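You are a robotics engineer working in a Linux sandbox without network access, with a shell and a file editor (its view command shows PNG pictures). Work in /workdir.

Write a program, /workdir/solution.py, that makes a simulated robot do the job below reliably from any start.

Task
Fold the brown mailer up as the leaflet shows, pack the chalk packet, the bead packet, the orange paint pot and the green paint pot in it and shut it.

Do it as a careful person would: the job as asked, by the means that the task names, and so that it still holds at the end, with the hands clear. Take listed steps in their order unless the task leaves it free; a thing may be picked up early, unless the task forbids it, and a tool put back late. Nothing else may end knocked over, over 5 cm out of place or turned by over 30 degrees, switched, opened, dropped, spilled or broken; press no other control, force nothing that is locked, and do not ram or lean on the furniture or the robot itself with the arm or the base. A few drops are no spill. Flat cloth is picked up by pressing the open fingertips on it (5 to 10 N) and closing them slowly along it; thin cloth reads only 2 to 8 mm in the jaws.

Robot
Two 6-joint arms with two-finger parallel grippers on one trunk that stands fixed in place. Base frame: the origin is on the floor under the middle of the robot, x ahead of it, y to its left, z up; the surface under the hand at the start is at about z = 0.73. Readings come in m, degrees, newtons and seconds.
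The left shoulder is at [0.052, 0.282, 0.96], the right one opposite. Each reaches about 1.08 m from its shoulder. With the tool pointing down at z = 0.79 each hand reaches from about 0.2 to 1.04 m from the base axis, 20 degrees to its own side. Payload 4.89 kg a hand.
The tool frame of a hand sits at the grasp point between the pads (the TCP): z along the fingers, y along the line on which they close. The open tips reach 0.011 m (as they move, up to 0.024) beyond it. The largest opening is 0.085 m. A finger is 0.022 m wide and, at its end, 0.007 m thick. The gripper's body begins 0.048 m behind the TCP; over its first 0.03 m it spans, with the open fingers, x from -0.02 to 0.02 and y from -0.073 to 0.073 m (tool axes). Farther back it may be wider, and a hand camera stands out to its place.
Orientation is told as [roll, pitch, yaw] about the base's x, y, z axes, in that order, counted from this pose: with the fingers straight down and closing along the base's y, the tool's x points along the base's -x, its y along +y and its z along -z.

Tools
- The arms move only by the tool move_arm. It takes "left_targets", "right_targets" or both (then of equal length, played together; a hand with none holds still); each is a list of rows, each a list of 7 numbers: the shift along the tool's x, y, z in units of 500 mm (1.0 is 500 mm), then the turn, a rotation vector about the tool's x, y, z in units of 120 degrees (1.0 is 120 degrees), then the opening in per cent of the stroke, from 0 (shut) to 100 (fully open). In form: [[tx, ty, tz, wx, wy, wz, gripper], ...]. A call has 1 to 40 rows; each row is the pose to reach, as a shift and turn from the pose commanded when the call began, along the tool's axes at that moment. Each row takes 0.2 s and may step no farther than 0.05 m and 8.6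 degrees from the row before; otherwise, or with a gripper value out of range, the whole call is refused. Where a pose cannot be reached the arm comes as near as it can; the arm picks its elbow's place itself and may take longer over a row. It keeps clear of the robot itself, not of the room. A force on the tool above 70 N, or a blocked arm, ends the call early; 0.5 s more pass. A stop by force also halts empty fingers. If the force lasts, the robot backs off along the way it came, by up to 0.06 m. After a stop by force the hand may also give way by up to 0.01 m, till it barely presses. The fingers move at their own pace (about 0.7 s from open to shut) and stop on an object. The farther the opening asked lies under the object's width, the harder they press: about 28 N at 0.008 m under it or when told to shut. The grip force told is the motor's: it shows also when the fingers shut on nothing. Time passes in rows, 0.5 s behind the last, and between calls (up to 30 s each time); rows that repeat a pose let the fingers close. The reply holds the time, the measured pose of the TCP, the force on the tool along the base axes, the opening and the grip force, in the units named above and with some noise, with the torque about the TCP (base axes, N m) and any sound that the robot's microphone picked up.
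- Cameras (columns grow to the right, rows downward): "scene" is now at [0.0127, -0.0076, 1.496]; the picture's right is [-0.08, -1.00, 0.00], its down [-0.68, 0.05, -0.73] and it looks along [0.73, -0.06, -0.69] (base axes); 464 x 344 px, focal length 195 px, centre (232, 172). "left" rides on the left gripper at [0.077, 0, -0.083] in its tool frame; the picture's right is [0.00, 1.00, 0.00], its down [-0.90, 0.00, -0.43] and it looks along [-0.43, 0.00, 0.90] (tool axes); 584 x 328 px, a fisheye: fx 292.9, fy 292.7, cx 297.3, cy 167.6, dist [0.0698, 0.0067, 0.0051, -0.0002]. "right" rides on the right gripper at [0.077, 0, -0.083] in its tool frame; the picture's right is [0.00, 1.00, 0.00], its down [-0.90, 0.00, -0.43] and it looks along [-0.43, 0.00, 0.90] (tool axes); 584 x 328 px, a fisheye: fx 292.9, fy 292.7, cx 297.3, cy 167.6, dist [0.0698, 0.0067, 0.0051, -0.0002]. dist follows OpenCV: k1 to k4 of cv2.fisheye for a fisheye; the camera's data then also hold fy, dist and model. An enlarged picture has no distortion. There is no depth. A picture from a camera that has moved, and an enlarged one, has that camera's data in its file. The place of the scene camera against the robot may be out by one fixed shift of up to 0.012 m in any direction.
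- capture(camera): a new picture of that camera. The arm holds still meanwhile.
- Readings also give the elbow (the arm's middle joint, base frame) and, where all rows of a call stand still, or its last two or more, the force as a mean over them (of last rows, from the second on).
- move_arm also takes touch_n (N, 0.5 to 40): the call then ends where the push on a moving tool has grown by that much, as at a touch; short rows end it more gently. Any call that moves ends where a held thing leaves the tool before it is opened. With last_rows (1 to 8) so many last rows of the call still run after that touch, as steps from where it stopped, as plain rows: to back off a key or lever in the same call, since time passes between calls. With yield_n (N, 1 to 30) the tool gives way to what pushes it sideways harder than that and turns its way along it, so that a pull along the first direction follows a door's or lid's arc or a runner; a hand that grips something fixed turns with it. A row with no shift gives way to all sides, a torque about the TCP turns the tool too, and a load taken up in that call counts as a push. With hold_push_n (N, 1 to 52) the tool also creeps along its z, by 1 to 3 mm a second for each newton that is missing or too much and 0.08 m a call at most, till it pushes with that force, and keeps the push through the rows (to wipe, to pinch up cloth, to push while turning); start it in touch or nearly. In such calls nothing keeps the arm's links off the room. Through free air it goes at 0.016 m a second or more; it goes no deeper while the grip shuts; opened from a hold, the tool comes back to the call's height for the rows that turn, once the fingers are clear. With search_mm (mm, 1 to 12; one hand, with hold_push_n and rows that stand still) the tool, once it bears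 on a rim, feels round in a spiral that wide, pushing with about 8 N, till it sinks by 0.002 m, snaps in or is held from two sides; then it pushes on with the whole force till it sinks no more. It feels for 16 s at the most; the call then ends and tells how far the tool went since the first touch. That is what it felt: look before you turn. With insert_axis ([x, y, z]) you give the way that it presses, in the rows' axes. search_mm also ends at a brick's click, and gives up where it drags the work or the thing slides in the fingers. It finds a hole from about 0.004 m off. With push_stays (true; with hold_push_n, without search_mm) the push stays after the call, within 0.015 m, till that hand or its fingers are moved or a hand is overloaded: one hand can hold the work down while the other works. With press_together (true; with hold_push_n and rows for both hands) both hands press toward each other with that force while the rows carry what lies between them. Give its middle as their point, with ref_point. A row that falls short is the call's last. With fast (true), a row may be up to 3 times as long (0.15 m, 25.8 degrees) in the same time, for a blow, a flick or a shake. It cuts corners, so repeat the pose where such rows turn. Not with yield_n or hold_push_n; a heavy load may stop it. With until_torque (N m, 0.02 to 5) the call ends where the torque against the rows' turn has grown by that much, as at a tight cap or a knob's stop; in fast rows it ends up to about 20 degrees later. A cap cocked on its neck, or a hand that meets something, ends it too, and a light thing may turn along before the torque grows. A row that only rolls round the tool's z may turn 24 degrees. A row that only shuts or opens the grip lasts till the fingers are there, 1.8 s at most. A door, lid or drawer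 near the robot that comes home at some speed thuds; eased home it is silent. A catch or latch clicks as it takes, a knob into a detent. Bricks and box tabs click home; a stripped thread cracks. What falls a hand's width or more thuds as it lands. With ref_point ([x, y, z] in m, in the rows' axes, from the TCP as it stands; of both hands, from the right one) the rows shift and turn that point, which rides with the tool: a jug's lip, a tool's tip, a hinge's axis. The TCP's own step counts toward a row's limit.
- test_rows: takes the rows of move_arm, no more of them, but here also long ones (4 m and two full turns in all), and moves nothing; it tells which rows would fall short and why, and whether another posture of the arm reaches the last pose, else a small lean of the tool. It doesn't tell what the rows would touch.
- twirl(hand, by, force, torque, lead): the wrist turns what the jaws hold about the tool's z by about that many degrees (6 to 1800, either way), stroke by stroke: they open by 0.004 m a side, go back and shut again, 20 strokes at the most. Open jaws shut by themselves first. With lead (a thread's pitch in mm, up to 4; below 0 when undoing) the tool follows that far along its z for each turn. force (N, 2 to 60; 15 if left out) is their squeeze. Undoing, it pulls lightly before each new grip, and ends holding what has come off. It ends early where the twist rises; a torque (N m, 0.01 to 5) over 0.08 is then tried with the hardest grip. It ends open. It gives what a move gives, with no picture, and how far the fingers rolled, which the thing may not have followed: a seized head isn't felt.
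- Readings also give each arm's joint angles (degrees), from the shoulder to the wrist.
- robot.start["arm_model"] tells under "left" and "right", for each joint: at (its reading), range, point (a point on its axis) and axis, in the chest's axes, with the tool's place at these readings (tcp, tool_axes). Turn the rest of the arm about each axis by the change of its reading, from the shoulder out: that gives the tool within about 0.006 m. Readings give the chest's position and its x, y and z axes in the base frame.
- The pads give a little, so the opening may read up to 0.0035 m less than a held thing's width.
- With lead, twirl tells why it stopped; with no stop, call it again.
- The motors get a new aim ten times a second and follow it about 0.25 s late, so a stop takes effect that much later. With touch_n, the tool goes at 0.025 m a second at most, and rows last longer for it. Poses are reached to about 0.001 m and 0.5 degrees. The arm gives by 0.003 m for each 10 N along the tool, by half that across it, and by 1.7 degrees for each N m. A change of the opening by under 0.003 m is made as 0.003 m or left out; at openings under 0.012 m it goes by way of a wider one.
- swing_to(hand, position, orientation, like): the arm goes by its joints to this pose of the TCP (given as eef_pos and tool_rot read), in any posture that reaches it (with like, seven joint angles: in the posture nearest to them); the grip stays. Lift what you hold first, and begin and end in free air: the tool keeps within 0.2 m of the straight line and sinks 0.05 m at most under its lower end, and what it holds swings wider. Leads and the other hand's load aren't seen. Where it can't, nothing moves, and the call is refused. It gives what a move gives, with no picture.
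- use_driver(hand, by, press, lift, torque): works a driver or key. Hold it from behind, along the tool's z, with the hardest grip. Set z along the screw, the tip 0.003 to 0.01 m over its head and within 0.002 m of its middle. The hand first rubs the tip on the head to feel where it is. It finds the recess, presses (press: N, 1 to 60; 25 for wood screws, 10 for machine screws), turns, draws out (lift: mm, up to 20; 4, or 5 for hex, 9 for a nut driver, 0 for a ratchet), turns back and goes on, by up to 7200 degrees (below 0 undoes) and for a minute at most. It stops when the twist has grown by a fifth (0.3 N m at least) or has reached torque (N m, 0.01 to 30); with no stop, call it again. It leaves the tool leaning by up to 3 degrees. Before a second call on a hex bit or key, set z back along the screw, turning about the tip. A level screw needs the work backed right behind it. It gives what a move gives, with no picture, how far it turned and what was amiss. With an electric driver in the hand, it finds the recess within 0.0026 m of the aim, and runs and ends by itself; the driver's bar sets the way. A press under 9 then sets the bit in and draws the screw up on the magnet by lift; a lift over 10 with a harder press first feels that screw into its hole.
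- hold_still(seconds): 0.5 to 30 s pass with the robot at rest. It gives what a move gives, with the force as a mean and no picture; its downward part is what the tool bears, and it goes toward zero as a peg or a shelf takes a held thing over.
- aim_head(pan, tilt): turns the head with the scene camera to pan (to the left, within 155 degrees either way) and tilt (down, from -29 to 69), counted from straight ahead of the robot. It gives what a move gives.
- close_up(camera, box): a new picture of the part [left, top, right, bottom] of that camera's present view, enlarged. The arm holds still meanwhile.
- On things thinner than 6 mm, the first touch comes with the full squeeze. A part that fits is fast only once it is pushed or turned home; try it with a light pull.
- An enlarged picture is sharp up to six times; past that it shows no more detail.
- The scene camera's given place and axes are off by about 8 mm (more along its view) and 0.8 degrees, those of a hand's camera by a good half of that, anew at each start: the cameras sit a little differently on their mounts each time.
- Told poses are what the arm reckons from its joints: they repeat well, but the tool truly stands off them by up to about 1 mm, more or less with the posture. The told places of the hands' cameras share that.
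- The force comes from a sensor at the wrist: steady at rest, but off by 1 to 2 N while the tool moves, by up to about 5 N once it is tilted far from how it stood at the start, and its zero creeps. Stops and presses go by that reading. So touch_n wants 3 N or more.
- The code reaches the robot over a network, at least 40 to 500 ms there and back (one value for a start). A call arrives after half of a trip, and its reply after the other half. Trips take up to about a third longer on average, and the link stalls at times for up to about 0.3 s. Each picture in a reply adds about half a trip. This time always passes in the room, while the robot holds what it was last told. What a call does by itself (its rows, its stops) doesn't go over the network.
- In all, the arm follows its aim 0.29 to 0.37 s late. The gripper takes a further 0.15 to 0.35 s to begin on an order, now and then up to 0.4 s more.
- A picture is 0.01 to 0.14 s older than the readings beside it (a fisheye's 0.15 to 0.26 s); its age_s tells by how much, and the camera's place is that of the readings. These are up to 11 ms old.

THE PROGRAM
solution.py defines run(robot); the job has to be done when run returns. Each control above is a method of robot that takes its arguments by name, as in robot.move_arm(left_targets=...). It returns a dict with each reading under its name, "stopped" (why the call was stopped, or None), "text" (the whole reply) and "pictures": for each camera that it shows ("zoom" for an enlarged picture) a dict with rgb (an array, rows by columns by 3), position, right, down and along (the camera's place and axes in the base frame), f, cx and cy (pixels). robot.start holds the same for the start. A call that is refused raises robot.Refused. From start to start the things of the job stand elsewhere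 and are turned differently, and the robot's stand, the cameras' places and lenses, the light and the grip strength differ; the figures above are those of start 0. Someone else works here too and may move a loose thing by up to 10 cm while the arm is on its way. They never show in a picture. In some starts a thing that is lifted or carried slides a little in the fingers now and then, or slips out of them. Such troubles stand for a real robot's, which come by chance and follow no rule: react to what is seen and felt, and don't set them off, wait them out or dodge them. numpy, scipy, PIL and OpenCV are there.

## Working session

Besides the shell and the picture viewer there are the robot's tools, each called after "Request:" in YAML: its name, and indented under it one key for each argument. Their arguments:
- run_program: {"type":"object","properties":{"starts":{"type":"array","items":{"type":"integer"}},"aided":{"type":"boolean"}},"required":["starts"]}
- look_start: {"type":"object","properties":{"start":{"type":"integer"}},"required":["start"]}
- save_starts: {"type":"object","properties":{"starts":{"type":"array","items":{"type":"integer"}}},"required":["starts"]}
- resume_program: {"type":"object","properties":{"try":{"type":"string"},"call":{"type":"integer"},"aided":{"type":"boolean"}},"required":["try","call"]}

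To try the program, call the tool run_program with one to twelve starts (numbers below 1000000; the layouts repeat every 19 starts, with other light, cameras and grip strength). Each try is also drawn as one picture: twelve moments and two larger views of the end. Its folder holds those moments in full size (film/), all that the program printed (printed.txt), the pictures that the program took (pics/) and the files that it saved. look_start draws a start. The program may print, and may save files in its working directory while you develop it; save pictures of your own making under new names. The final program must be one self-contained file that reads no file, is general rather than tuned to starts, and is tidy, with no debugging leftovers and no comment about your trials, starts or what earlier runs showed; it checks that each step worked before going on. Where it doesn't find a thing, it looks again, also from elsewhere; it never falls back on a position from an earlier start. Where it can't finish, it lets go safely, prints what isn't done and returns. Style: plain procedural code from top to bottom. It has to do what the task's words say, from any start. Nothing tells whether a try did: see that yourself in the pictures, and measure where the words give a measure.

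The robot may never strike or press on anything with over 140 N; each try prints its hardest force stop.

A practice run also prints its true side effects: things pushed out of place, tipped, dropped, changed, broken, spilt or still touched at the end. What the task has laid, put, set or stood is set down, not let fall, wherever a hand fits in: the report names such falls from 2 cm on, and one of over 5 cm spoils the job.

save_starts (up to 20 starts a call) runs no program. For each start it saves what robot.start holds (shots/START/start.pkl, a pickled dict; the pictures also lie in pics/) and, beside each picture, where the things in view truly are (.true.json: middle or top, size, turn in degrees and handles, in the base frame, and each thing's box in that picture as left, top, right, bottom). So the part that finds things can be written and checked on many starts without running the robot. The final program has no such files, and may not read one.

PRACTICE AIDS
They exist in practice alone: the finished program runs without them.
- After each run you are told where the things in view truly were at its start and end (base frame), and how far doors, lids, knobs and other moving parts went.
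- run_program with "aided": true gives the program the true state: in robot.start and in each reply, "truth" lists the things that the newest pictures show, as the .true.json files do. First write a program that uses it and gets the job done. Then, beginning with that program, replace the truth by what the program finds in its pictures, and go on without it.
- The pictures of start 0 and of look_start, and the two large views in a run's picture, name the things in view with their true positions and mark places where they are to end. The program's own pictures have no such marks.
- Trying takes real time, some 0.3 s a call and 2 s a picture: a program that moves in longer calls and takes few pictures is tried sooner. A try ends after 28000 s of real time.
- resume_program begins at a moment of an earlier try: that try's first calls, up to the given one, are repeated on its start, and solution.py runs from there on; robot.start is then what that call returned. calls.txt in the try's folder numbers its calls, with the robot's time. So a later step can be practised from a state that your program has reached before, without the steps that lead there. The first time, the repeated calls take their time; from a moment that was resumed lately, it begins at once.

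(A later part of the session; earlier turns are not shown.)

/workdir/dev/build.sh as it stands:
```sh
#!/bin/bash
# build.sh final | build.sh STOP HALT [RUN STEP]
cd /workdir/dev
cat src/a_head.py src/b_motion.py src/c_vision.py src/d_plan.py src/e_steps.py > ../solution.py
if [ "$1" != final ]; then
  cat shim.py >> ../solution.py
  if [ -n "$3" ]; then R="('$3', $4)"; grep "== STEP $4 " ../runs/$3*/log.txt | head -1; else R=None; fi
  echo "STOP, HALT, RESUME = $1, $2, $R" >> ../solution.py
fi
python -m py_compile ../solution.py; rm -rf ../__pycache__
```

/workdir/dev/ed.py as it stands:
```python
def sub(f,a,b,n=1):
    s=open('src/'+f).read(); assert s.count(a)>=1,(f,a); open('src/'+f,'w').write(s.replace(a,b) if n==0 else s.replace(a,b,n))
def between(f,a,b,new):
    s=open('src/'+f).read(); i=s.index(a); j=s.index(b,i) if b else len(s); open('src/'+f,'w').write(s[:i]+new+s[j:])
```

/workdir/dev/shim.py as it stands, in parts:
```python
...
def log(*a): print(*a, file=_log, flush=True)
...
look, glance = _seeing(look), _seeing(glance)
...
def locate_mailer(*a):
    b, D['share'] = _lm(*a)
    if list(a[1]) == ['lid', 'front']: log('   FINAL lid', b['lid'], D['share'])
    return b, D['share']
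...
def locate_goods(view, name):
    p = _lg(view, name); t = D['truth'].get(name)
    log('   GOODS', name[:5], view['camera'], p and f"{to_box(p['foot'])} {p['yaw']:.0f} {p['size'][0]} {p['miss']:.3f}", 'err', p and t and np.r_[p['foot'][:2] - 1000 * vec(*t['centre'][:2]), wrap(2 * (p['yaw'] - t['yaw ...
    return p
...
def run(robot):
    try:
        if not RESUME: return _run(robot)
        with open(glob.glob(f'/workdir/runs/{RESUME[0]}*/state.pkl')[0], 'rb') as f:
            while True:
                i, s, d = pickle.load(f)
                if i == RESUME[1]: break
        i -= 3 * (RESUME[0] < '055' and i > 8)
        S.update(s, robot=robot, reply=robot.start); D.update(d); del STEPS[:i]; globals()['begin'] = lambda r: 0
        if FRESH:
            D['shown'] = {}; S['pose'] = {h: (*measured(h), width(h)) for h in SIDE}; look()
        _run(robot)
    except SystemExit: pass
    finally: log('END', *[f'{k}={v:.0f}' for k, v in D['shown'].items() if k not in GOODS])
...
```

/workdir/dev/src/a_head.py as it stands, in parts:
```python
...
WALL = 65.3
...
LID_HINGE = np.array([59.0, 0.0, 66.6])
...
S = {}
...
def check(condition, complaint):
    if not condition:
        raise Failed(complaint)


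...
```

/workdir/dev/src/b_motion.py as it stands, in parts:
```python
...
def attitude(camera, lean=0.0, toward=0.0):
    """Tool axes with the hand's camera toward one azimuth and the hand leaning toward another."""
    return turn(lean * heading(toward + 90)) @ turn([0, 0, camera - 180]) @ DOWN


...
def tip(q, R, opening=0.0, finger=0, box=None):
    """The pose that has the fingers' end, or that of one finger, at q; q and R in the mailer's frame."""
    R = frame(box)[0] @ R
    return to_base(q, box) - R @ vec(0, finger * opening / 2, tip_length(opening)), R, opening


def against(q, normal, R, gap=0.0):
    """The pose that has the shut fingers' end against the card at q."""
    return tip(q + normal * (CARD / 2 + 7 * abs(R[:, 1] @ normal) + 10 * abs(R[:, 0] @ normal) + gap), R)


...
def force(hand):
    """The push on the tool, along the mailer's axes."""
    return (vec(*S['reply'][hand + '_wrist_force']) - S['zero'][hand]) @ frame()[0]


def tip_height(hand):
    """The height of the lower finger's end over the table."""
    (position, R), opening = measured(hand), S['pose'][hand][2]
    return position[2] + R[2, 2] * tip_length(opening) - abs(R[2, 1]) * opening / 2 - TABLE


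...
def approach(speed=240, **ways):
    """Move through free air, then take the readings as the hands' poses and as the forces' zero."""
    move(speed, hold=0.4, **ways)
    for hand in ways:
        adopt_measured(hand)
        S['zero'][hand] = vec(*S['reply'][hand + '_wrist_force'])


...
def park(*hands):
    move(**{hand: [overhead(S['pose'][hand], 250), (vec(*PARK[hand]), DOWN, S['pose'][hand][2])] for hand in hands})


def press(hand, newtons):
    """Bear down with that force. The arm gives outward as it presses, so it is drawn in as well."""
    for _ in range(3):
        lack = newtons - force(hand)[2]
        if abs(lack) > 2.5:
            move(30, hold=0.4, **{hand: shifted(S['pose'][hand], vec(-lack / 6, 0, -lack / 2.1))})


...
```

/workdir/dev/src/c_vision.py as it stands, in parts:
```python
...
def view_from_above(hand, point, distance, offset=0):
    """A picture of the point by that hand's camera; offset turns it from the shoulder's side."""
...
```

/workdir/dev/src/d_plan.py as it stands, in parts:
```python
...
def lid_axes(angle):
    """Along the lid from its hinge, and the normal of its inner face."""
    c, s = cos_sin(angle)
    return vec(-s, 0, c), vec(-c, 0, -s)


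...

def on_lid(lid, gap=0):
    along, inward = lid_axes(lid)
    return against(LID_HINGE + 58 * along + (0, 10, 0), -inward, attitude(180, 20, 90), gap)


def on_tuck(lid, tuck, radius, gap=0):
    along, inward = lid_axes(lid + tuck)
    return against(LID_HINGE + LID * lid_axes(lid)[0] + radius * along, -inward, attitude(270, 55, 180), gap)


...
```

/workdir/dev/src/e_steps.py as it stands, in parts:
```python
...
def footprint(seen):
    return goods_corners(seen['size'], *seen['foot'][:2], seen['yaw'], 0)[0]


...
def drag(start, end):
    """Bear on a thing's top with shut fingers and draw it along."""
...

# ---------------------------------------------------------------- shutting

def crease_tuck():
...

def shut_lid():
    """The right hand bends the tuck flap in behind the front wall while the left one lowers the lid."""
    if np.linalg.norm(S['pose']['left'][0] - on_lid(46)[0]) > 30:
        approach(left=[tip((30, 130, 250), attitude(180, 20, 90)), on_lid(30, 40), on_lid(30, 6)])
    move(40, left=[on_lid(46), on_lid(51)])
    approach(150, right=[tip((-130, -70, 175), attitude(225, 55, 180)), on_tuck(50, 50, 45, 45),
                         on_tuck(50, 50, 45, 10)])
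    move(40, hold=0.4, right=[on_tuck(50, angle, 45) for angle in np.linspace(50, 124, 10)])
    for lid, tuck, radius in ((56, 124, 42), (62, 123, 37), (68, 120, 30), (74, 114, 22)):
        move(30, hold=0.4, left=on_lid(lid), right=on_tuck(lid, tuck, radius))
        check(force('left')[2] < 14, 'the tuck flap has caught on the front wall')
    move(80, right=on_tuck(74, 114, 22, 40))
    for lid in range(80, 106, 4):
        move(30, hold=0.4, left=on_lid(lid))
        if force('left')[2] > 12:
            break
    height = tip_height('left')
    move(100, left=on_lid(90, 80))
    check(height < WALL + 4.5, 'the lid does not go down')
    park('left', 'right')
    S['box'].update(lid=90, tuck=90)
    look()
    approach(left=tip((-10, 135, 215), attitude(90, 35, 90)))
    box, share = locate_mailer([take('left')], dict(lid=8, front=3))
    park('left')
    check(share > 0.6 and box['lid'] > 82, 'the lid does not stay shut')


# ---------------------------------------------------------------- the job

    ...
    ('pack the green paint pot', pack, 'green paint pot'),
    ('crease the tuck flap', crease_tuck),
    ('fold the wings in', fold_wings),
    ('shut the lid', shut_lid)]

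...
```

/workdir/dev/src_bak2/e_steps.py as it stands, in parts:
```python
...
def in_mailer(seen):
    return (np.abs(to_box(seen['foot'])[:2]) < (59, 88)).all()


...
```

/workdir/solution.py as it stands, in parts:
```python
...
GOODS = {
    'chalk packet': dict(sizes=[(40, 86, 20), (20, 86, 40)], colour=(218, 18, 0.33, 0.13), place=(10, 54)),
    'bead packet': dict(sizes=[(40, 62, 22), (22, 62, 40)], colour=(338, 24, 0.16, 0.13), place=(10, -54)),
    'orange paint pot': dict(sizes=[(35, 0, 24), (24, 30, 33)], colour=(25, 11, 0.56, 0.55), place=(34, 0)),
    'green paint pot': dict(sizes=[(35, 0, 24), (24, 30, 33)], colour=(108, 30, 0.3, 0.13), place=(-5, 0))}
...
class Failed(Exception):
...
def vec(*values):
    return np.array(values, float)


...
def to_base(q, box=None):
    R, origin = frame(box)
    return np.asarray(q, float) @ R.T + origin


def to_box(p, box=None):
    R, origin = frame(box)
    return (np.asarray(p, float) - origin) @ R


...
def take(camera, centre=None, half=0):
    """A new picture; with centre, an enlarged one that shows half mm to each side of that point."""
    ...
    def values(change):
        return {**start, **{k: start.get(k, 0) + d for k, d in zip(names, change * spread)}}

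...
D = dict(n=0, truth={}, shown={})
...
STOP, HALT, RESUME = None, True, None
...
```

```bash
cd /workdir; python - <<'E'
import glob,re
import numpy as np
for f in sorted(glob.glob('runs/05[48]_*/log.txt')+glob.glob('runs/06[01]*/log.txt')):
    L=open(f).read().split('\n')
    g={};m=(0,0,0);a={};out=[];on=False
    def rel(k):
        c,s=np.cos(np.radians(m[2])),np.sin(np.radians(m[2])); x,y=g[k][0]-m[0],g[k][1]-m[1]
        return f"{c*x+s*y:.0f},{-s*x+c*y:.0f}"
    n=0
    for l in L:
        for k,x,y in re.findall(r'(chalk|bead |orang|green)=\[ *(-?\d+)\. +(-?\d+)\.',l): g[k]=(float(x),float(y))
        for k,v in re.findall(r' (tk|Lid)=(-?\d+)(?![\d/])',l): a[k]=int(v)
        mm=re.findall(r'@(-?[\d.]+),(-?[\d.]+),(-?[\d.]+)',l)
        if mm: m=tuple(map(float,mm[-1]))
        if 'crease the tuck' in l and 'STEP' in l: out.append('packed '+' '.join(rel(k) for k in ('chalk','bead ','green')))
        if 'shut the lid' in l and 'STEP' in l: on=True;n=0; out.append(f'| box {m[0]:.0f}')
        if on and 'shut_lid' in l:
            n+=1
            if n in(3,4): out.append(f"| L{a['Lid']} t{a['tk']} sum {a['Lid']+a['tk']} box {m[0]:.0f}")
            if n==9: out.append('| end '+' '.join(rel(k) for k in ('chalk','bead ','green')))
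    print(f[5:17],*out)
E
```

```text
054_start38/ packed 12,55 12,-55 -4,0 | box -1 | L51 t116 sum 167 box 6 | L55 t116 sum 171 box 6 | end 6,56 5,-58 -17,-0
054_start41/ packed 14,56 13,-55 -2,1 | box -1 | L48 t123 sum 171 box -0 | L52 t123 sum 175 box -0 | end 10,57 10,-56 -11,0
054_start43/
054_start45/ packed 14,54 15,-55 -3,-1 | box -0 | L52 t114 sum 166 box 8 | L56 t114 sum 170 box 8 | end 9,55 10,-58 -14,-0 | box -1 | L90 t89 sum 179 box -1 | L90 t89 sum 179 box -1 | end 14,55 18,-58 -7,-1
054_start46/ packed 14,54 13,-54 -3,1 | box 0 | L52 t112 sum 164 box 10 | L57 t112 sum 169 box 10 | end 11,56 13,-57 -9,0
054_start47/ packed 13,55 11,-54 -6,-0 | box -1 | L50 t118 sum 168 box 6 | L54 t118 sum 172 box 5 | end 12,55 8,-58 -13,-1
054_start49/ packed 14,55 14,-53 -3,-0 | box -0 | L50 t118 sum 168 box 5 | L54 t118 sum 172 box 5 | end 10,55 10,-58 -13,-1
054_start52/ packed 14,52 13,-55 -2,-1 | box 1 | L52 t112 sum 164 box 9 | L56 t112 sum 168 box 9 | end 8,55 11,-58 -9,-2
054_start54/ packed 11,55 14,-53 -3,1 | box -1 | L52 t114 sum 166 box 7 | L56 t114 sum 170 box 7 | end 11,56 9,-55 -15,-0
054_start55/ packed 12,57 13,-53 -4,2 | box -1 | L53 t110 sum 163 box 11 | L57 t110 sum 167 box 11 | end 7,59 9,-55 -14,1
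054_start56/
054_start60/ packed 12,55 12,-54 -5,0 | box -1 | L51 t114 sum 165 box 7 | L56 t114 sum 170 box 7 | end 13,56 12,-57 -8,-0
058_start46/ packed 12,55 14,-54 -2,-0 | box -1 | L51 t118 sum 169 box 6 | L55 t118 sum 173 box 6 | end 10,55 9,-56 -12,0
058_start56/ packed 12,54 12,-54 -4,-1 | box 1 | L52 t113 sum 165 box 8 | L56 t113 sum 169 box 8 | end 9,58 11,-58 -11,0
058_start57/ packed 11,54 9,-53 -4,1 | box -0 | L49 t121 sum 170 box 3 | L54 t121 sum 175 box 3 | end 6,54 4,-56 -16,-2
058_start58/ packed 11,55 11,-54 -5,-1 | box 0 | L52 t111 sum 163 box 9 | L56 t111 sum 167 box 9 | end 10,56 10,-57 -9,0
058_start59/ packed 12,56 12,-54 -3,1 | box -1 | L51 t120 sum 171 box 3 | L55 t120 sum 175 box 3 | end 9,56 7,-55 -15,1
058_start61/ packed 13,54 10,-54 -5,1 | box -2 | L49 t119 sum 168 box 4 | L54 t119 sum 173 box 4 | end 10,56 7,-57 -13,-0
058_start62/ packed 13,54 12,-54 -5,-1 | box -1 | L52 t113 sum 165 box 9 | L56 t113 sum 169 box 9 | end 7,57 8,-59 -15,-1
058_start63/ packed 10,53 10,-54 -4,-0 | box -0 | L51 t114 sum 165 box 6 | L55 t114 sum 169 box 6 | end 6,58 7,-57 -12,1
058_start64/ packed 11,54 12,-53 -4,0 | box 1 | L52 t113 sum 165 box 8 | L56 t113 sum 169 box 8 | end 9,55 8,-56 -12,-0 | box 0 | L91 t89 sum 180 box 0 | L91 t89 sum 180 box 0 | end 11,58 16,-54 -6,1
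058_start65/ packed 14,56 14,-53 -3,2 | box -1 | L48 t122 sum 170 box 2 | L53 t122 sum 175 box 2 | end 10,56 9,-56 -12,3
058_start66/ packed 12,54 11,-54 -5,-0 | box 1 | L53 t109 sum 162 box 10 | L57 t109 sum 166 box 10 | end 3,58 3,-56 -17,2
058_start67/ packed 12,53 12,-55 -4,-1 | box 0 | L51 t117 sum 168 box 7 | L56 t117 sum 173 box 7 | end 7,54 8,-59 -15,-3
060_start103 packed 10,55 9,-54 -5,1 | box -1 | L53 t112 sum 165 box 9 | L57 t112 sum 169 box 8 | end 5,58 5,-58 -17,1
061_start103 | box -0 | L51 t117 sum 168 box 6 | L55 t117 sum 172 box 6 | end 3,58 1,-56 -20,3
```

```bash
cd /workdir; python - <<'E'
from PIL import Image
r='runs/062_start103/pics/'
W=Image.new('RGB',(1500,688),'black')
W.paste(Image.open(r+'418_zoom.png').resize((928,688)),(0,0))
W.paste(Image.open(r+'419_left.png'),(928,0));W.paste(Image.open(r+'420_right.png'),(928,344))
W.save('dev/f103.png')
E
```

```text
(no output)
```

View /workdir/dev/f103.png

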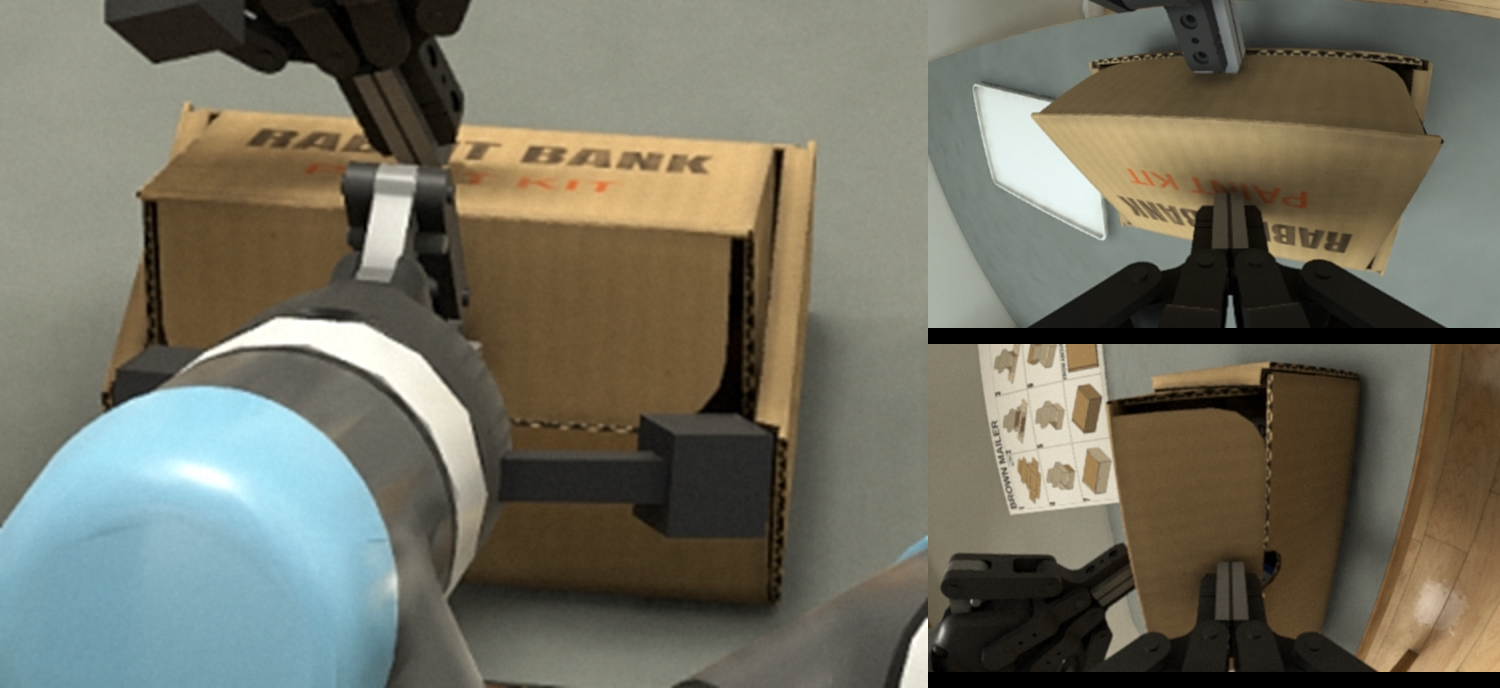

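```bash
cd /workdir/dev; cat > exp.py <<'E'
FRESH = True
_mv = move
def move(speed=240, spin=42, hold=0, touch=None, resumes=3, **ways):
    n = max(len(w) if isinstance(w, list) else 1 for w in ways.values())
    if n < 6: return _mv(speed, spin, hold, touch, resumes, **ways)
    for k in range(n):
        _mv(speed, spin, 0, touch, resumes, **{h: w[k] for h, w in ways.items()})
        take('scene', to_base((0, 0, 40)), 130)
        m = D['truth']['brown mailer']
        log('      mailer z', m['centre'][2], m['tilt'], *[(g[:5], to_box(1000 * vec(*D['truth'][g]['centre']))) for g in GOODS], D['truth']['brown mailer back wall']['centre'][2], D['truth']['brown mailer front wall']['centre'][2])
E
./build.sh None True 060_start103 17; cat exp.py >> ../solution.py
```

```text
== STEP 17 fold the wings in n=333 t=798 @-0.6,-1.3,0.3
```

Request:
resume_program:
  try: "059_start103"
  call: 346
  aided: true

```text
start 103: the program ran to its end; ended at 891 s after 71 calls; force stops 0; side effects: none; picture: runs/063_start103/film.png
truly, at the start (base frame, m): brown mailer middle [0.844, 0.274, 0.731], turned 66.0 degrees; chalk packet middle [0.841, -0.173, 0.744], turned 171.0 degrees; brown mailer inside top [0.84, 0.276, 0.733], turned 66.0 degrees; bead packet middle [0.77, -0.161, 0.745], turned 171.0 degrees; orange paint pot middle [0.858, -0.067, 0.746], turned 171.0 degrees; green paint pot middle [0.787, -0.056, 0.746], turned 171.0 degrees; goods tray middle [0.811, -0.133, 0.736], turned 171.0 degrees; brown mailer tuck flap middle [0.599, 0.381, 0.731], turned to -0.0 degrees (shut 90.0, open 0.0); brown mailer lid middle [0.678, 0.347, 0.731], turned to -0.0 degrees (shut 90.0, open 0.0); brown mailer right lid wing middle [0.719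, 0.442, 0.731], turned to 0.0 degrees (shut 90.0, open 0.0); brown mailer left lid wing middle [0.636, 0.252, 0.731], turned to 0.0 degrees (shut 90.0, open 0.0); brown mailer back wall middle [0.76, 0.311, 0.731], turned to -0.0 degrees (shut 90.0, open 0.0); brown mailer right back ear middle [0.807, 0.414, 0.731], turned to -0.0 degrees (shut 90.0, open 0.0); brown mailer left back ear middle [0.716, 0.206, 0.731], turned to 0.0 degrees (shut 90.0, open 0.0); brown mailer left inner wall middle [0.766, 0.096, 0.731], turned to 0.0 degrees (shut 90.0, open 0.0); brown mailer right outer wall middle [0.894, 0.387, 0.731], turned to -0.0 degrees (shut 90.0, open 0.0)
truly, at the end (base frame, m): brown mailer middle [0.764, 0.151, 0.731], turned -88.0 degrees; chalk packet middle [0.762, 0.21, 0.743], turned 92.0 degrees; brown mailer inside top [0.768, 0.151, 0.733], turned -88.0 degrees; bead packet middle [0.765, 0.094, 0.744], turned 91.0 degrees; orange paint pot middle [0.792, 0.153, 0.745], turned 148.0 degrees; green paint pot middle [0.742, 0.153, 0.745], turned 145.0 degrees; brown mailer tuck flap middle [0.687, 0.148, 0.816], turned to 46.9 degrees (shut 90.0, open 0.0); brown mailer front wall middle [0.705, 0.149, 0.764], turned to 90.7 degrees (shut 90.0, open 0.0); brown mailer lid middle [0.766, 0.151, 0.814], turned to 71.5 degrees (shut 90.0, open 0.0); brown mailer left wall top middle [0.76, 0.239, 0.797], turned to 79.8 degrees (shut 90.0, open 0.0); brown mailer left lid wing middle [0.755, 0.231, 0.791], turned to 88.7 degrees (shut 90.0, open 0.0); brown mailer right front ear middle [0.735, 0.062, 0.762], turned to 89.5 degrees (shut 90.0, open 0.0); brown mailer right lid wing middle [0.762, 0.071, 0.791], turned to 88.7 degrees (shut 90.0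, open 0.0); brown mailer right wall top middle [0.767, 0.064, 0.797], turned to 77.9 degrees (shut 90.0, open 0.0); brown mailer left inner wall middle [0.76, 0.235, 0.766], turned to 99.5 degrees (shut 90.0, open 0.0); brown mailer back wall middle [0.822, 0.154, 0.764], turned to 91.2 degrees (shut 90.0, open 0.0)
truly, parts that move: brown mailer tuck flap turns from 90 (shut) to 0 (open) degrees: -0 at the start, -0 to 101 on the way, 46.9 at the end; brown mailer lid turns from 90 (shut) to 0 (open) degrees: -0 at the start, -19.2 to 86.6 on the way, 71.5 at the end; brown mailer right lid wing turns from 90 (shut) to 0 (open) degrees: 0 at the start, -0.4 to 91.4 on the way, 88.7 at the end; brown mailer left lid wing turns from 90 (shut) to 0 (open) degrees: 0 at the start, 0 to 91.5 on the way, 88.7 at the end; brown mailer back wall turns from 90 (shut) to 0 (open) degrees: -0 at the start, -0 to 91.2 on the way, 91.2 at the end; brown mailer right back ear turns from 90 (shut) to 0 (open) degrees: -0 at the start, -0 to -0 on the way, -0 at the end; brown mailer left back ear turns from 90 (shut) to 0 (open) degrees: 0 at the start, 0 to 0 on the way, 0 at the end; brown mailer left inner wall turns from 90 (shut) to 0 (open) degrees: 0 at the start, 0 to 99.5 on the way, 99.5 at the end
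```

```bash
cd /workdir; cat runs/063_start103/log.txt | cut -c1-230 | sed 's/array//g; s/_mv[^|]*|//' | head -64
```

```text
   close_up chalk=[10. 55. 13.]t0 bead =[  9. -55.  14.]t0 orang=[35. -0. 15.]t0 green=[-6.  1. 15.]t0
   LOOK 334 moved 1.8 share 0.98 box 749,150,-0.4 err @-0.1,-0.8,0.4 F=93/0 B=90/0 Lid=-16/0 tk=48/0
== STEP 17 fold the wings in n=334 t=815 @-0.1,-0.8,0.4
335 820s approach:338<fold_wings:1338 | L(87,136,177.4) w42.9 F(1,2,0) | R(86,-135,177.8) w42.2 F(1,1,1) tk=50 Lid=-19 RT=78 LT=80 LO=90 RO=90 RI=101 LI=99 @-0.1,-0.8,0.4  
336 821s fold_wings:1340 | L(80,117,137.7) w42.9 F(1,-1,-0) | R(80,-117,137.4) w42.2 F(0,0,1)   
337 823s fold_wings:1341 | L(72,116,139.1) w2.9 F(1,-3,1) | R(72,-117,138.4) w2.9 F(-0,2,-0) Lid=-11 @0.9,-0.8,-0.6  
338 825s fold_wings:1344 | L(63,115,141.3) w2.9 F(0,-2,0) | R(62,-116,140.4) w3.2 F(-1,2,-2) rw=14 lw=15   
      mailer z 0.732 0 ('chalk', ([ 8.5, 55.3, 13. ])) ('bead ', ([  7.3, -54.7,  14. ])) ('orang', ([34.9,  0.5, 15. ])) ('green', ([-8.1,  1.1, 15. ])) 0.764 0.764
340 827s fold_wings:1344 | L(54,112,143.0) w3.2 F(1,-1,0) | R(54,-112,142.6) w3.2 F(-1,1,-1) rw=29 lw=30 @1.9,-0.8,-0.6  
      mailer z 0.732 0 ('chalk', ([ 9.5, 55.3, 13. ])) ('bead ', ([  7.3, -54.7,  15. ])) ('orang', ([34.9,  0.5, 16. ])) ('green', ([-8.1,  1.1, 15. ])) 0.764 0.764
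342 828s fold_wings:1344 | L(46,106,144.2) w3.2 F(-0,-2,0) | R(46,-106,143.4) w3.2 F(-0,1,-2) rw=44 lw=45 @0.9,-0.8,-0.6  
      mailer z 0.732 0 ('chalk', ([ 8.5, 55.3, 13. ])) ('bead ', ([  6.3, -53.7,  14. ])) ('orang', ([34.9,  0.5, 15. ])) ('green', ([-9.1,  1.1, 15. ])) 0.764 0.764
344 830s fold_wings:1344 | L(40,98,145.5) w3.2 F(-0,-2,-0) | R(41,-98,144.6) w3.2 F(-2,0,-2) rw=59 lw=60 @1.9,0.2,-0.6  
      mailer z 0.732 0 ('chalk', ([ 8.5, 55.3, 13. ])) ('bead ', ([  7.3, -53.7,  14. ])) ('orang', ([34.9,  0.5, 15. ])) ('green', ([-9.1,  1.1, 15. ])) 0.764 0.764
346 832s fold_wings:1344 | L(37,89,146.2) w3.2 F(-0,-3,0) | R(37,-89,145.0) w3.2 F(-2,0,-1) rw=74 lw=74   
      mailer z 0.732 0 ('chalk', ([ 9.5, 55.3, 13. ])) ('bead ', ([  7.3, -53.7,  14. ])) ('orang', ([35.9,  0.5, 15. ])) ('green', ([-8.1,  1.1, 15. ])) 0.764 0.764
348 834s fold_wings:1344 | L(36,79,146.2) w3.2 F(-1,-4,-0) | R(35,-79,145.4) w3.2 F(-1,1,-1) rw=89 lw=90   
      mailer z 0.732 0 ('chalk', ([ 9.5, 56.3, 13. ])) ('bead ', ([  7.3, -53.7,  15. ])) ('orang', ([35.9,  1.5, 15. ])) ('green', ([-8.1,  2.1, 15. ])) 0.764 0.764
350 835s fold_wings:1344 | L(33,78,145.9) w3.2 F(0,-4,-0) | R(33,-78,144.9) w3.2 F(-2,1,-2) rw=90 Lid=-10 @2.9,0.2,-0.6  
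      mailer z 0.732 0 ('chalk', ([ 9.5, 55.3, 13. ])) ('bead ', ([  7.3, -53.7,  15. ])) ('orang', ([35.9,  1.5, 16. ])) ('green', ([-8.1,  1.1, 15. ])) 0.764 0.764
352 836s fold_wings:1344 | L(21,78,141.0) w3.2 F(0,-4,1) | R(21,-79,139.8) w3.2 F(-2,1,-1) Lid=-1   
      mailer z 0.732 0 ('chalk', ([ 8.5, 55.3, 13. ])) ('bead ', ([  7.3, -53.7,  14. ])) ('orang', ([34.9,  0.5, 16. ])) ('green', ([-9.1,  1.1, 15. ])) 0.764 0.764
354 838s fold_wings:1344 | L(10,78,133.9) w3.2 F(-0,-4,1) | R(10,-78,133.1) w3.2 F(-2,0,-1) green=[-10.   2.  15.]t0 lw=92 Lid=8   
      mailer z 0.732 1 ('chalk', ([ 8.5, 56.3, 14. ])) ('bead ', ([  6.3, -53.7,  15. ])) ('orang', ([34.9,  1.5, 16. ])) ('green', ([-11.1,   2.1,  15. ])) 0.764 0.764
356 839s fold_wings:1344 | L(-0,78,125.2) w3.2 F(-1,-4,0) | R(-0,-79,124.4) w3.2 F(-2,-0,-1) green=[-13.   1.  15.]t0 Lid=17 @1.9,-0.8,-0.6  
      mailer z 0.732 0 ('chalk', ([ 6.5, 55.3, 13. ])) ('bead ', ([  5.3, -53.8,  14. ])) ('orang', ([33.9,  0.5, 15. ])) ('green', ([-13.1,   1.1,  15. ])) 0.764 0.764
358 840s fold_wings:1344 | L(-8,78,115.7) w3.2 F(-1,-5,-0) | R(-8,-78,114.7) w3.2 F(-2,-1,0) bead =[  4. -54.  14.]t0 Lid=26 @2.9,0.2,-0.6  
      mailer z 0.732 0 ('chalk', ([ 6.5, 55.3, 13. ])) ('bead ', ([  4.3, -53.8,  14. ])) ('orang', ([33.9,  1.5, 16. ])) ('green', ([-14.1,   2.1,  15. ])) 0.764 0.764
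360 842s fold_wings:1344 | L(-15,78,104.3) w3.2 F(-2,-4,0) | R(-15,-78,103.6) w3.2 F(-2,-2,1) Lid=35 @1.9,-0.8,-0.6  
      mailer z 0.732 0 ('chalk', ([ 5.5, 55.2, 13. ])) ('bead ', ([  3.3, -53.8,  14. ])) ('orang', ([32.9,  0.5, 15. ])) ('green', ([-16.1,   1.1,  15. ])) 0.764 0.764
362 843s fold_wings:1344 | L(-20,78,92.3) w3.2 F(-1,-5,0) | R(-19,-79,92.0) w3.2 F(-2,-2,2) chalk=[ 4. 55. 13.]t0 green=[-17.   1.  15.]t0 Lid=44   
      mailer z 0.732 0 ('chalk', ([ 4.5, 55.2, 13. ])) ('bead ', ([  2.3, -53.8,  14. ])) ('orang', ([32.9,  0.5, 15. ])) ('green', ([-17.1,   1.1,  15. ])) 0.764 0.764
364 846s set_opening:345<fold_wings:1346 | L(-20,79,92.4) w14.7 F(-2,-2,0) lw=88   
365 847s fold_wings:1348 | L(-57,78,105.8) w14.7 F(-2,-1,-0) F=90   
366 851s approach:338<fold_wings:1349 | L(29,9,118.8) w0.0 F(-1,-0,-0) B=91 @2.9,-0.8,-0.6  
367 852s fold_wings:1351 | L(25,10,115.4) w0.0 F(3,-2,1) bead =[  1. -55.  14.]t0 @1.9,-0.8,-0.6  
368 855s set_opening:345<fold_wings:1352 | R(-20,-79,92.1) w14.7 F(-2,-6,-1) rw=88 @0.9,-0.8,-0.6  
369 856s fold_wings:1354 | R(-57,-79,105.6) w14.7 F(-1,-5,0) @0.9,-0.8,0.4  
370 858s fold_wings:1355 | R(-107,-108,124.4) w0.0 F(-2,-6,-0) @-0.1,-0.8,0.4  
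== STEP 18 shut the lid n=370 t=858 @-0.1,-0.8,0.4
371 859s shut_lid:1363 | L(21,10,111.6) w0.0 F(2,0,4) chalk=[-1. 55. 13.]t0 orang=[29.  0. 15.]t0 green=[-22.   1.  15.]t0 Lid=46 @-2.1,-0.8,0.4  
372 863s approach:338<shut_lid:1364 | R(-75,-0,147.4) w0.0 F(-2,-4,-0) @-3.1,-0.8,0.4  
373 864s shut_lid:1366 | R(-73,-0,137.4) w0.0 F(-0,-0,0) tk=56   
      mailer z 0.731 0 ('chalk', ([-1.5, 55.2, 13. ])) ('bead ', ([ -1.7, -54.8,  14. ])) ('orang', ([27.9,  0.4, 15. ])) ('green', ([-22.1,   1. ,  15. ])) 0.764 0.764
375 865s shut_lid:1366 | R(-72,-0,130.8) w0.0 F(0,-1,1) tk=63   
      mailer z 0.731 0 ('chalk', ([-1.5, 55.2, 13. ])) ('bead ', ([ -1.7, -54.8,  14. ])) ('orang', ([27.9,  0.4, 15. ])) ('green', ([-22.1,   1. ,  15. ])) 0.764 0.764
377 866s shut_lid:1366 | R(-70,-0,124.2) w0.0 F(-0,-1,2) tk=71   
      mailer z 0.731 0 ('chalk', ([-1.5, 55.2, 13. ])) ('bead ', ([ -1.7, -54.8,  14. ])) ('orang', ([27.9,  0.4, 15. ])) ('green', ([-22.1,   1. ,  15. ])) 0.764 0.764
379 868s shut_lid:1366 | R(-68,0,117.2) w0.0 F(0,-1,2) tk=79 Lid=48 rfe=90   
      mailer z 0.731 0 ('chalk', ([-1.5, 55.2, 13. ])) ('bead ', ([ -1.7, -54.8,  14. ])) ('orang', ([27.9,  0.4, 15. ])) ('green', ([-22.1,   1. ,  15. ])) 0.764 0.764
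381 869s shut_lid:1366 | R(-63,-0,112.1) w0.0 F(-1,-0,3) tk=87 @-2.1,-0.8,0.4  
      mailer z 0.731 0 ('chalk', ([-0.5, 56.2, 13. ])) ('bead ', ([ -1.7, -54.8,  14. ])) ('orang', ([27.9,  1.4, 15. ])) ('green', ([-22.1,   1. ,  15. ])) 0.764 0.764
383 870s shut_lid:1366 | R(-58,-0,105.7) w0.0 F(-1,-0,1) chalk=[ 3. 56. 13.]t0 orang=[32.  1. 15.]t0 green=[-18.   1.  15.]t0 tk=91 Lid=50 @1.9,-0.8,0.4  
      mailer z 0.731 0 ('chalk', ([ 3.5, 56.2, 13. ])) ('bead ', ([  3.3, -54.8,  14. ])) ('orang', ([31.9,  1.5, 15. ])) ('green', ([-18.1,   1.1,  15. ])) 0.764 0.764
385 871s shut_lid:1366 | R(-52,-0,102.5) w0.0 F(-2,-1,1) chalk=[ 6. 57. 13.]t0 bead =[  6. -56.  14.]t0 orang=[36.  1. 15.]t0 tk=93 Lid=52 @5.9,0.2,1.4  
   close_up green=[-14.   1.  15.]t0
      mailer z 0.731 0 ('chalk', ([ 6.5, 57.3, 13. ])) ('bead ', ([  7.3, -55.7,  14. ])) ('orang', ([35.9,  1.5, 15. ])) ('green', ([-14.1,   1.1,  15. ])) 0.764 0.764
387 872s shut_lid:1366 | R(-48,-0,99.5) w0.0 F(-2,-1,2) tk=97 @7.9,0.3,1.4  
      mailer z 0.731 0 ('chalk', ([ 8.5, 58.3, 13. ])) ('bead ', ([  9.3, -55.7,  14. ])) ('orang', ([37.9,  1.5, 15. ])) ('green', ([-13.1,   1.1,  15. ])) 0.764 0.764
389 873s shut_lid:1366 | R(-43,-0,96.4) w0.0 F(-4,-1,1) chalk=[12. 59. 13.]t0 bead =[ 14. -56.  14.]t0 orang=[42.  3. 15.]t0 green=[-8.  2. 15.]t0 Lid=55 @12.9,0.3,2.4  
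      mailer z 0.731 0 ('chalk', ([12.4, 59.3, 13. ])) ('bead ', ([ 14.3, -55.7,  14. ])) ('orang', ([41.9,  2.5, 15. ])) ('green', ([-8.1,  2.1, 15. ])) 0.764 0.764
391 874s shut_lid:1366 | R(-38,-0,95.1) w0.0 F(-3,-1,0) orang=[45.  4. 15.]t0 tk=101 @15.9,1.3,2.4  
      mailer z 0.731 0 ('chalk', ([14.4, 60.3, 13. ])) ('bead ', ([ 17.3, -55.7,  14. ])) ('orang', ([44.9,  3.6, 15. ])) ('green', ([-6.1,  2.2, 15. ])) 0.764 0.764
393 876s shut_lid:1368 | L(17,10,107.6) w0.0 F(4,-0,2) | R(-41,-0,88.6) w0.0 F(-4,-1,1) Lid=59   
```

```bash
cd /workdir/dev; grep -h "GOODS" ../runs/058_start6[2-6]/log.txt | grep -E "right \[ *-?[0-9]{1,2}\.[0-9] +-?5[0-9]\." | head -12; python - <<'E'
from ed import *
sub('e_steps.py','''# ---------------------------------------------------------------- shutting
''','''def clear_sides():
    """Draw the goods away from the side walls, along which the lid's wings will come down."""
    for _ in range(3):
        view = view_from_above('right', to_base((12, 0, 0)), 200, -30)
        packed = [seen for seen in (locate_goods(view, name) for name in GOODS) if seen and in_mailer(seen)]
        reaches = [(np.abs(to_box(footprint(seen))[:, 1]).max(), to_box(seen['foot'])[:2]) for seen in packed]
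        if all(reach < 70 for reach, _ in reaches):
            return
        for reach, middle in reaches:
            if reach >= 70:
                start = np.clip(middle, (-28, -48), (40, 48))
                drag(start, start - (0, np.sign(start[1]) * (reach - 63)))
        park('right')
        look()


# ---------------------------------------------------------------- shutting
''')
sub('e_steps.py','''    ('crease the tuck flap', crease_tuck),''','''    ('draw the goods off the side walls', clear_sides),
    ('crease the tuck flap', crease_tuck),''')
sub('d_plan.py','''def on_lid(lid, gap=0):
    along, inward = lid_axes(lid)
    return against(LID_HINGE + 58 * along''','''def on_lid(lid, gap=0, radius=40):
    along, inward = lid_axes(lid)
    return against(LID_HINGE + radius * along''')
between('e_steps.py','def shut_lid():','# ---------------------------------------------------------------- the job','''def tuck_in():
    """The right hand bends the tuck flap in behind the front wall while the left one lowers the lid.

    The left finger bears near the hinge, so that it keeps the mailer from sliding away.
    """
    if np.linalg.norm(S['pose']['left'][0] - on_lid(46)[0]) > 30:
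        approach(left=[tip((30, 130, 250), attitude(180, 20, 90)), on_lid(30, 40), on_lid(30, 6)])
    move(40, left=[on_lid(46), on_lid(50)])
    approach(150, right=[tip((-130, -70, 175), attitude(225, 55, 180)), on_tuck(48, 50, 48, 45),
                         on_tuck(48, 50, 48, 10)])
    move(40, hold=0.4, right=[on_tuck(48, angle, 48) for angle in np.linspace(50, 135, 10)])
    for lid, tuck, radius in ((56, 133, 43), (62, 130, 37), (68, 125, 30), (74, 118, 22)):
        move(30, hold=0.4, left=on_lid(lid), right=on_tuck(lid, tuck, radius))
        check(force('left')[2] < 18, 'the tuck flap has caught on the front wall')
    move(80, right=on_tuck(74, 118, 22, 40))
    for lid in range(80, 95, 5):
        move(30, hold=0.4, left=on_lid(lid))
        if force('left')[2] > 14:
            break
    move(100, left=on_lid(90, 80))
    park('left', 'right')
    S['box'].update(lid=85, tuck=90)
    look()


def shut_lid():
    approach(left=[tip((-10, 130, 200), attitude(180, 20, 90)), on_lid(90, 30, 75)])
    move(touch=10, left=on_lid(90, -6, 75))
    press('left', 14)
    height = tip_height('left')
    move(100, left=on_lid(90, 80, 75))
    check(height < WALL + 4.5, 'the lid does not go down')
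    S['box'].update(lid=90, tuck=90)
    approach(left=tip((-10, 135, 215), attitude(90, 35, 90)))
    box, share = locate_mailer([take('left')], dict(lid=8, front=3))
    park('left')
    check(share > 0.6 and box['lid'] > 82, 'the lid does not stay shut')


''')
sub('e_steps.py','''    ('shut the lid', shut_lid)]''','''    ('tuck the flap in', tuck_in),
    ('press the lid shut', shut_lid)]''')
s=open('shim.py').read()
s=s.replace("i -= 3 * (RESUME[0] < '055' and i > 8)","i -= 3 * (RESUME[0] < '055' and i > 8); i += RESUME[0] < '064' and i > 16")
open('shim.py','w').write(s)
E
cat ed.py; ./build.sh None True 060_start103 16
```

```text
   GOODS chalk right [11.3 52.8  3. ] 182 40 0.025 err [-0.8 -0.9  1.6]
   GOODS bead  right [ 12.7 -53.8   3. ] -1 40 0.053 err [ 0.3  0.4 -1.2]
   GOODS chalk right [ 9.5 52.6  3. ] 3 40 0.013 err [ 0.1 -1.9  2. ]
   GOODS bead  right [ 10.2 -54.5   3. ] -0 40 0.024 err [ 1.  -1.7  0.6]
   GOODS chalk right [ 8.8 54.2  3. ] 3 40 0.015 err [-1.9  0.5  1.8]
   GOODS bead  right [ 10.9 -53.6   3. ] 0 40 0.029 err [-0.6 -0.2  0.1]
   GOODS chalk right [10.5 54.6  3. ] 3 40 0.018 err [-1.4 -0.2  2.1]
   GOODS bead  right [ 13.6 -53.4   3. ] 1 40 0.023 err [1.5 0.8 1.1]
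   GOODS chalk right [ 9.9 52.   3. ] 2 40 0.033 err [-1.9 -2.7  0.7]
   GOODS chalk right [10.7 52.5  3. ] 183 40 0.017 err [ 0.5 -1.8  2.1]
   GOODS bead  right [ 10.9 -55.6   3. ] 0 40 0.026 err [ 1.5 -1.4  1.2]
def sub(f,a,b,n=1):
    s=open('src/'+f).read(); assert s.count(a)>=1,(f,a); open('src/'+f,'w').write(s.replace(a,b) if n==0 else s.replace(a,b,n))
def between(f,a,b,new):
    s=open('src/'+f).read(); i=s.index(a); j=s.index(b,i) if b else len(s); open('src/'+f,'w').write(s[:i]+new+s[j:])
== STEP 16 crease the tuck flap n=322 t=767 @-0.1,-0.9,0.1
```

Request:
resume_program:
  try: "060_start103"
  call: 322
  aided: true

```text
start 103: the program ran to its end; ended at 940 s after 80 calls; force stops 0; side effects: none; picture: runs/064_start103/film.png
truly, at the start (base frame, m): brown mailer middle [0.844, 0.274, 0.731], turned 66.0 degrees; chalk packet middle [0.841, -0.173, 0.744], turned 171.0 degrees; brown mailer inside top [0.84, 0.276, 0.733], turned 66.0 degrees; bead packet middle [0.77, -0.161, 0.745], turned 171.0 degrees; orange paint pot middle [0.858, -0.067, 0.746], turned 171.0 degrees; green paint pot middle [0.787, -0.056, 0.746], turned 171.0 degrees; goods tray middle [0.811, -0.133, 0.736], turned 171.0 degrees; brown mailer tuck flap middle [0.599, 0.381, 0.731], turned to -0.0 degrees (shut 90.0, open 0.0); brown mailer lid middle [0.678, 0.347, 0.731], turned to -0.0 degrees (shut 90.0, open 0.0); brown mailer right lid wing middle [0.719, 0.442, 0.731], turned to 0.0 degrees (shut 90.0, open 0.0); brown mailer left lid wing middle [0.636, 0.252, 0.731], turned to 0.0 degrees (shut 90.0, open 0.0); brown mailer back wall middle [0.76, 0.311, 0.731], turned to -0.0 degrees (shut 90.0, open 0.0); brown mailer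 right back ear middle [0.807, 0.414, 0.731], turned to -0.0 degrees (shut 90.0, open 0.0); brown mailer left back ear middle [0.716, 0.206, 0.731], turned to 0.0 degrees (shut 90.0, open 0.0); brown mailer left inner wall middle [0.766, 0.096, 0.731], turned to 0.0 degrees (shut 90.0, open 0.0); brown mailer right outer wall middle [0.894, 0.387, 0.731], turned to -0.0 degrees (shut 90.0, open 0.0)
truly, at the end (base frame, m): brown mailer middle [0.749, 0.141, 0.731], turned -89.0 degrees
truly, parts that move: brown mailer tuck flap turns from 90 (shut) to 0 (open) degrees: -0 at the start, -12.9 to 135.6 on the way, 88.3 at the end; brown mailer lid turns from 90 (shut) to 0 (open) degrees: -0 at the start, -52 to 91.3 on the way, 91.3 at the end; brown mailer right lid wing turns from 90 (shut) to 0 (open) degrees: 0 at the start, -0.1 to 91.9 on the way, 88.9 at the end; brown mailer left lid wing turns from 90 (shut) to 0 (open) degrees: 0 at the start, 0 to 91.4 on the way, 89.1 at the end; brown mailer back wall turns from 90 (shut) to 0 (open) degrees: -0 at the start, -0 to 158.6 on the way, 91 at the end; brown mailer right back ear turns from 90 (shut) to 0 (open) degrees: -0 at the start, -63.7 to 149.7 on the way, 89.5 at the end; brown mailer left back ear turns from 90 (shut) to 0 (open) degrees: 0 at the start, -63.7 to 146 on the way, 89.5 at the end; brown mailer left inner wall turns from 90 (shut) to 0 (open) degrees: 0 at the start, 0 to 126.5 on the way, 99.9 at the end
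The mailer is folded, packed and shut.
```

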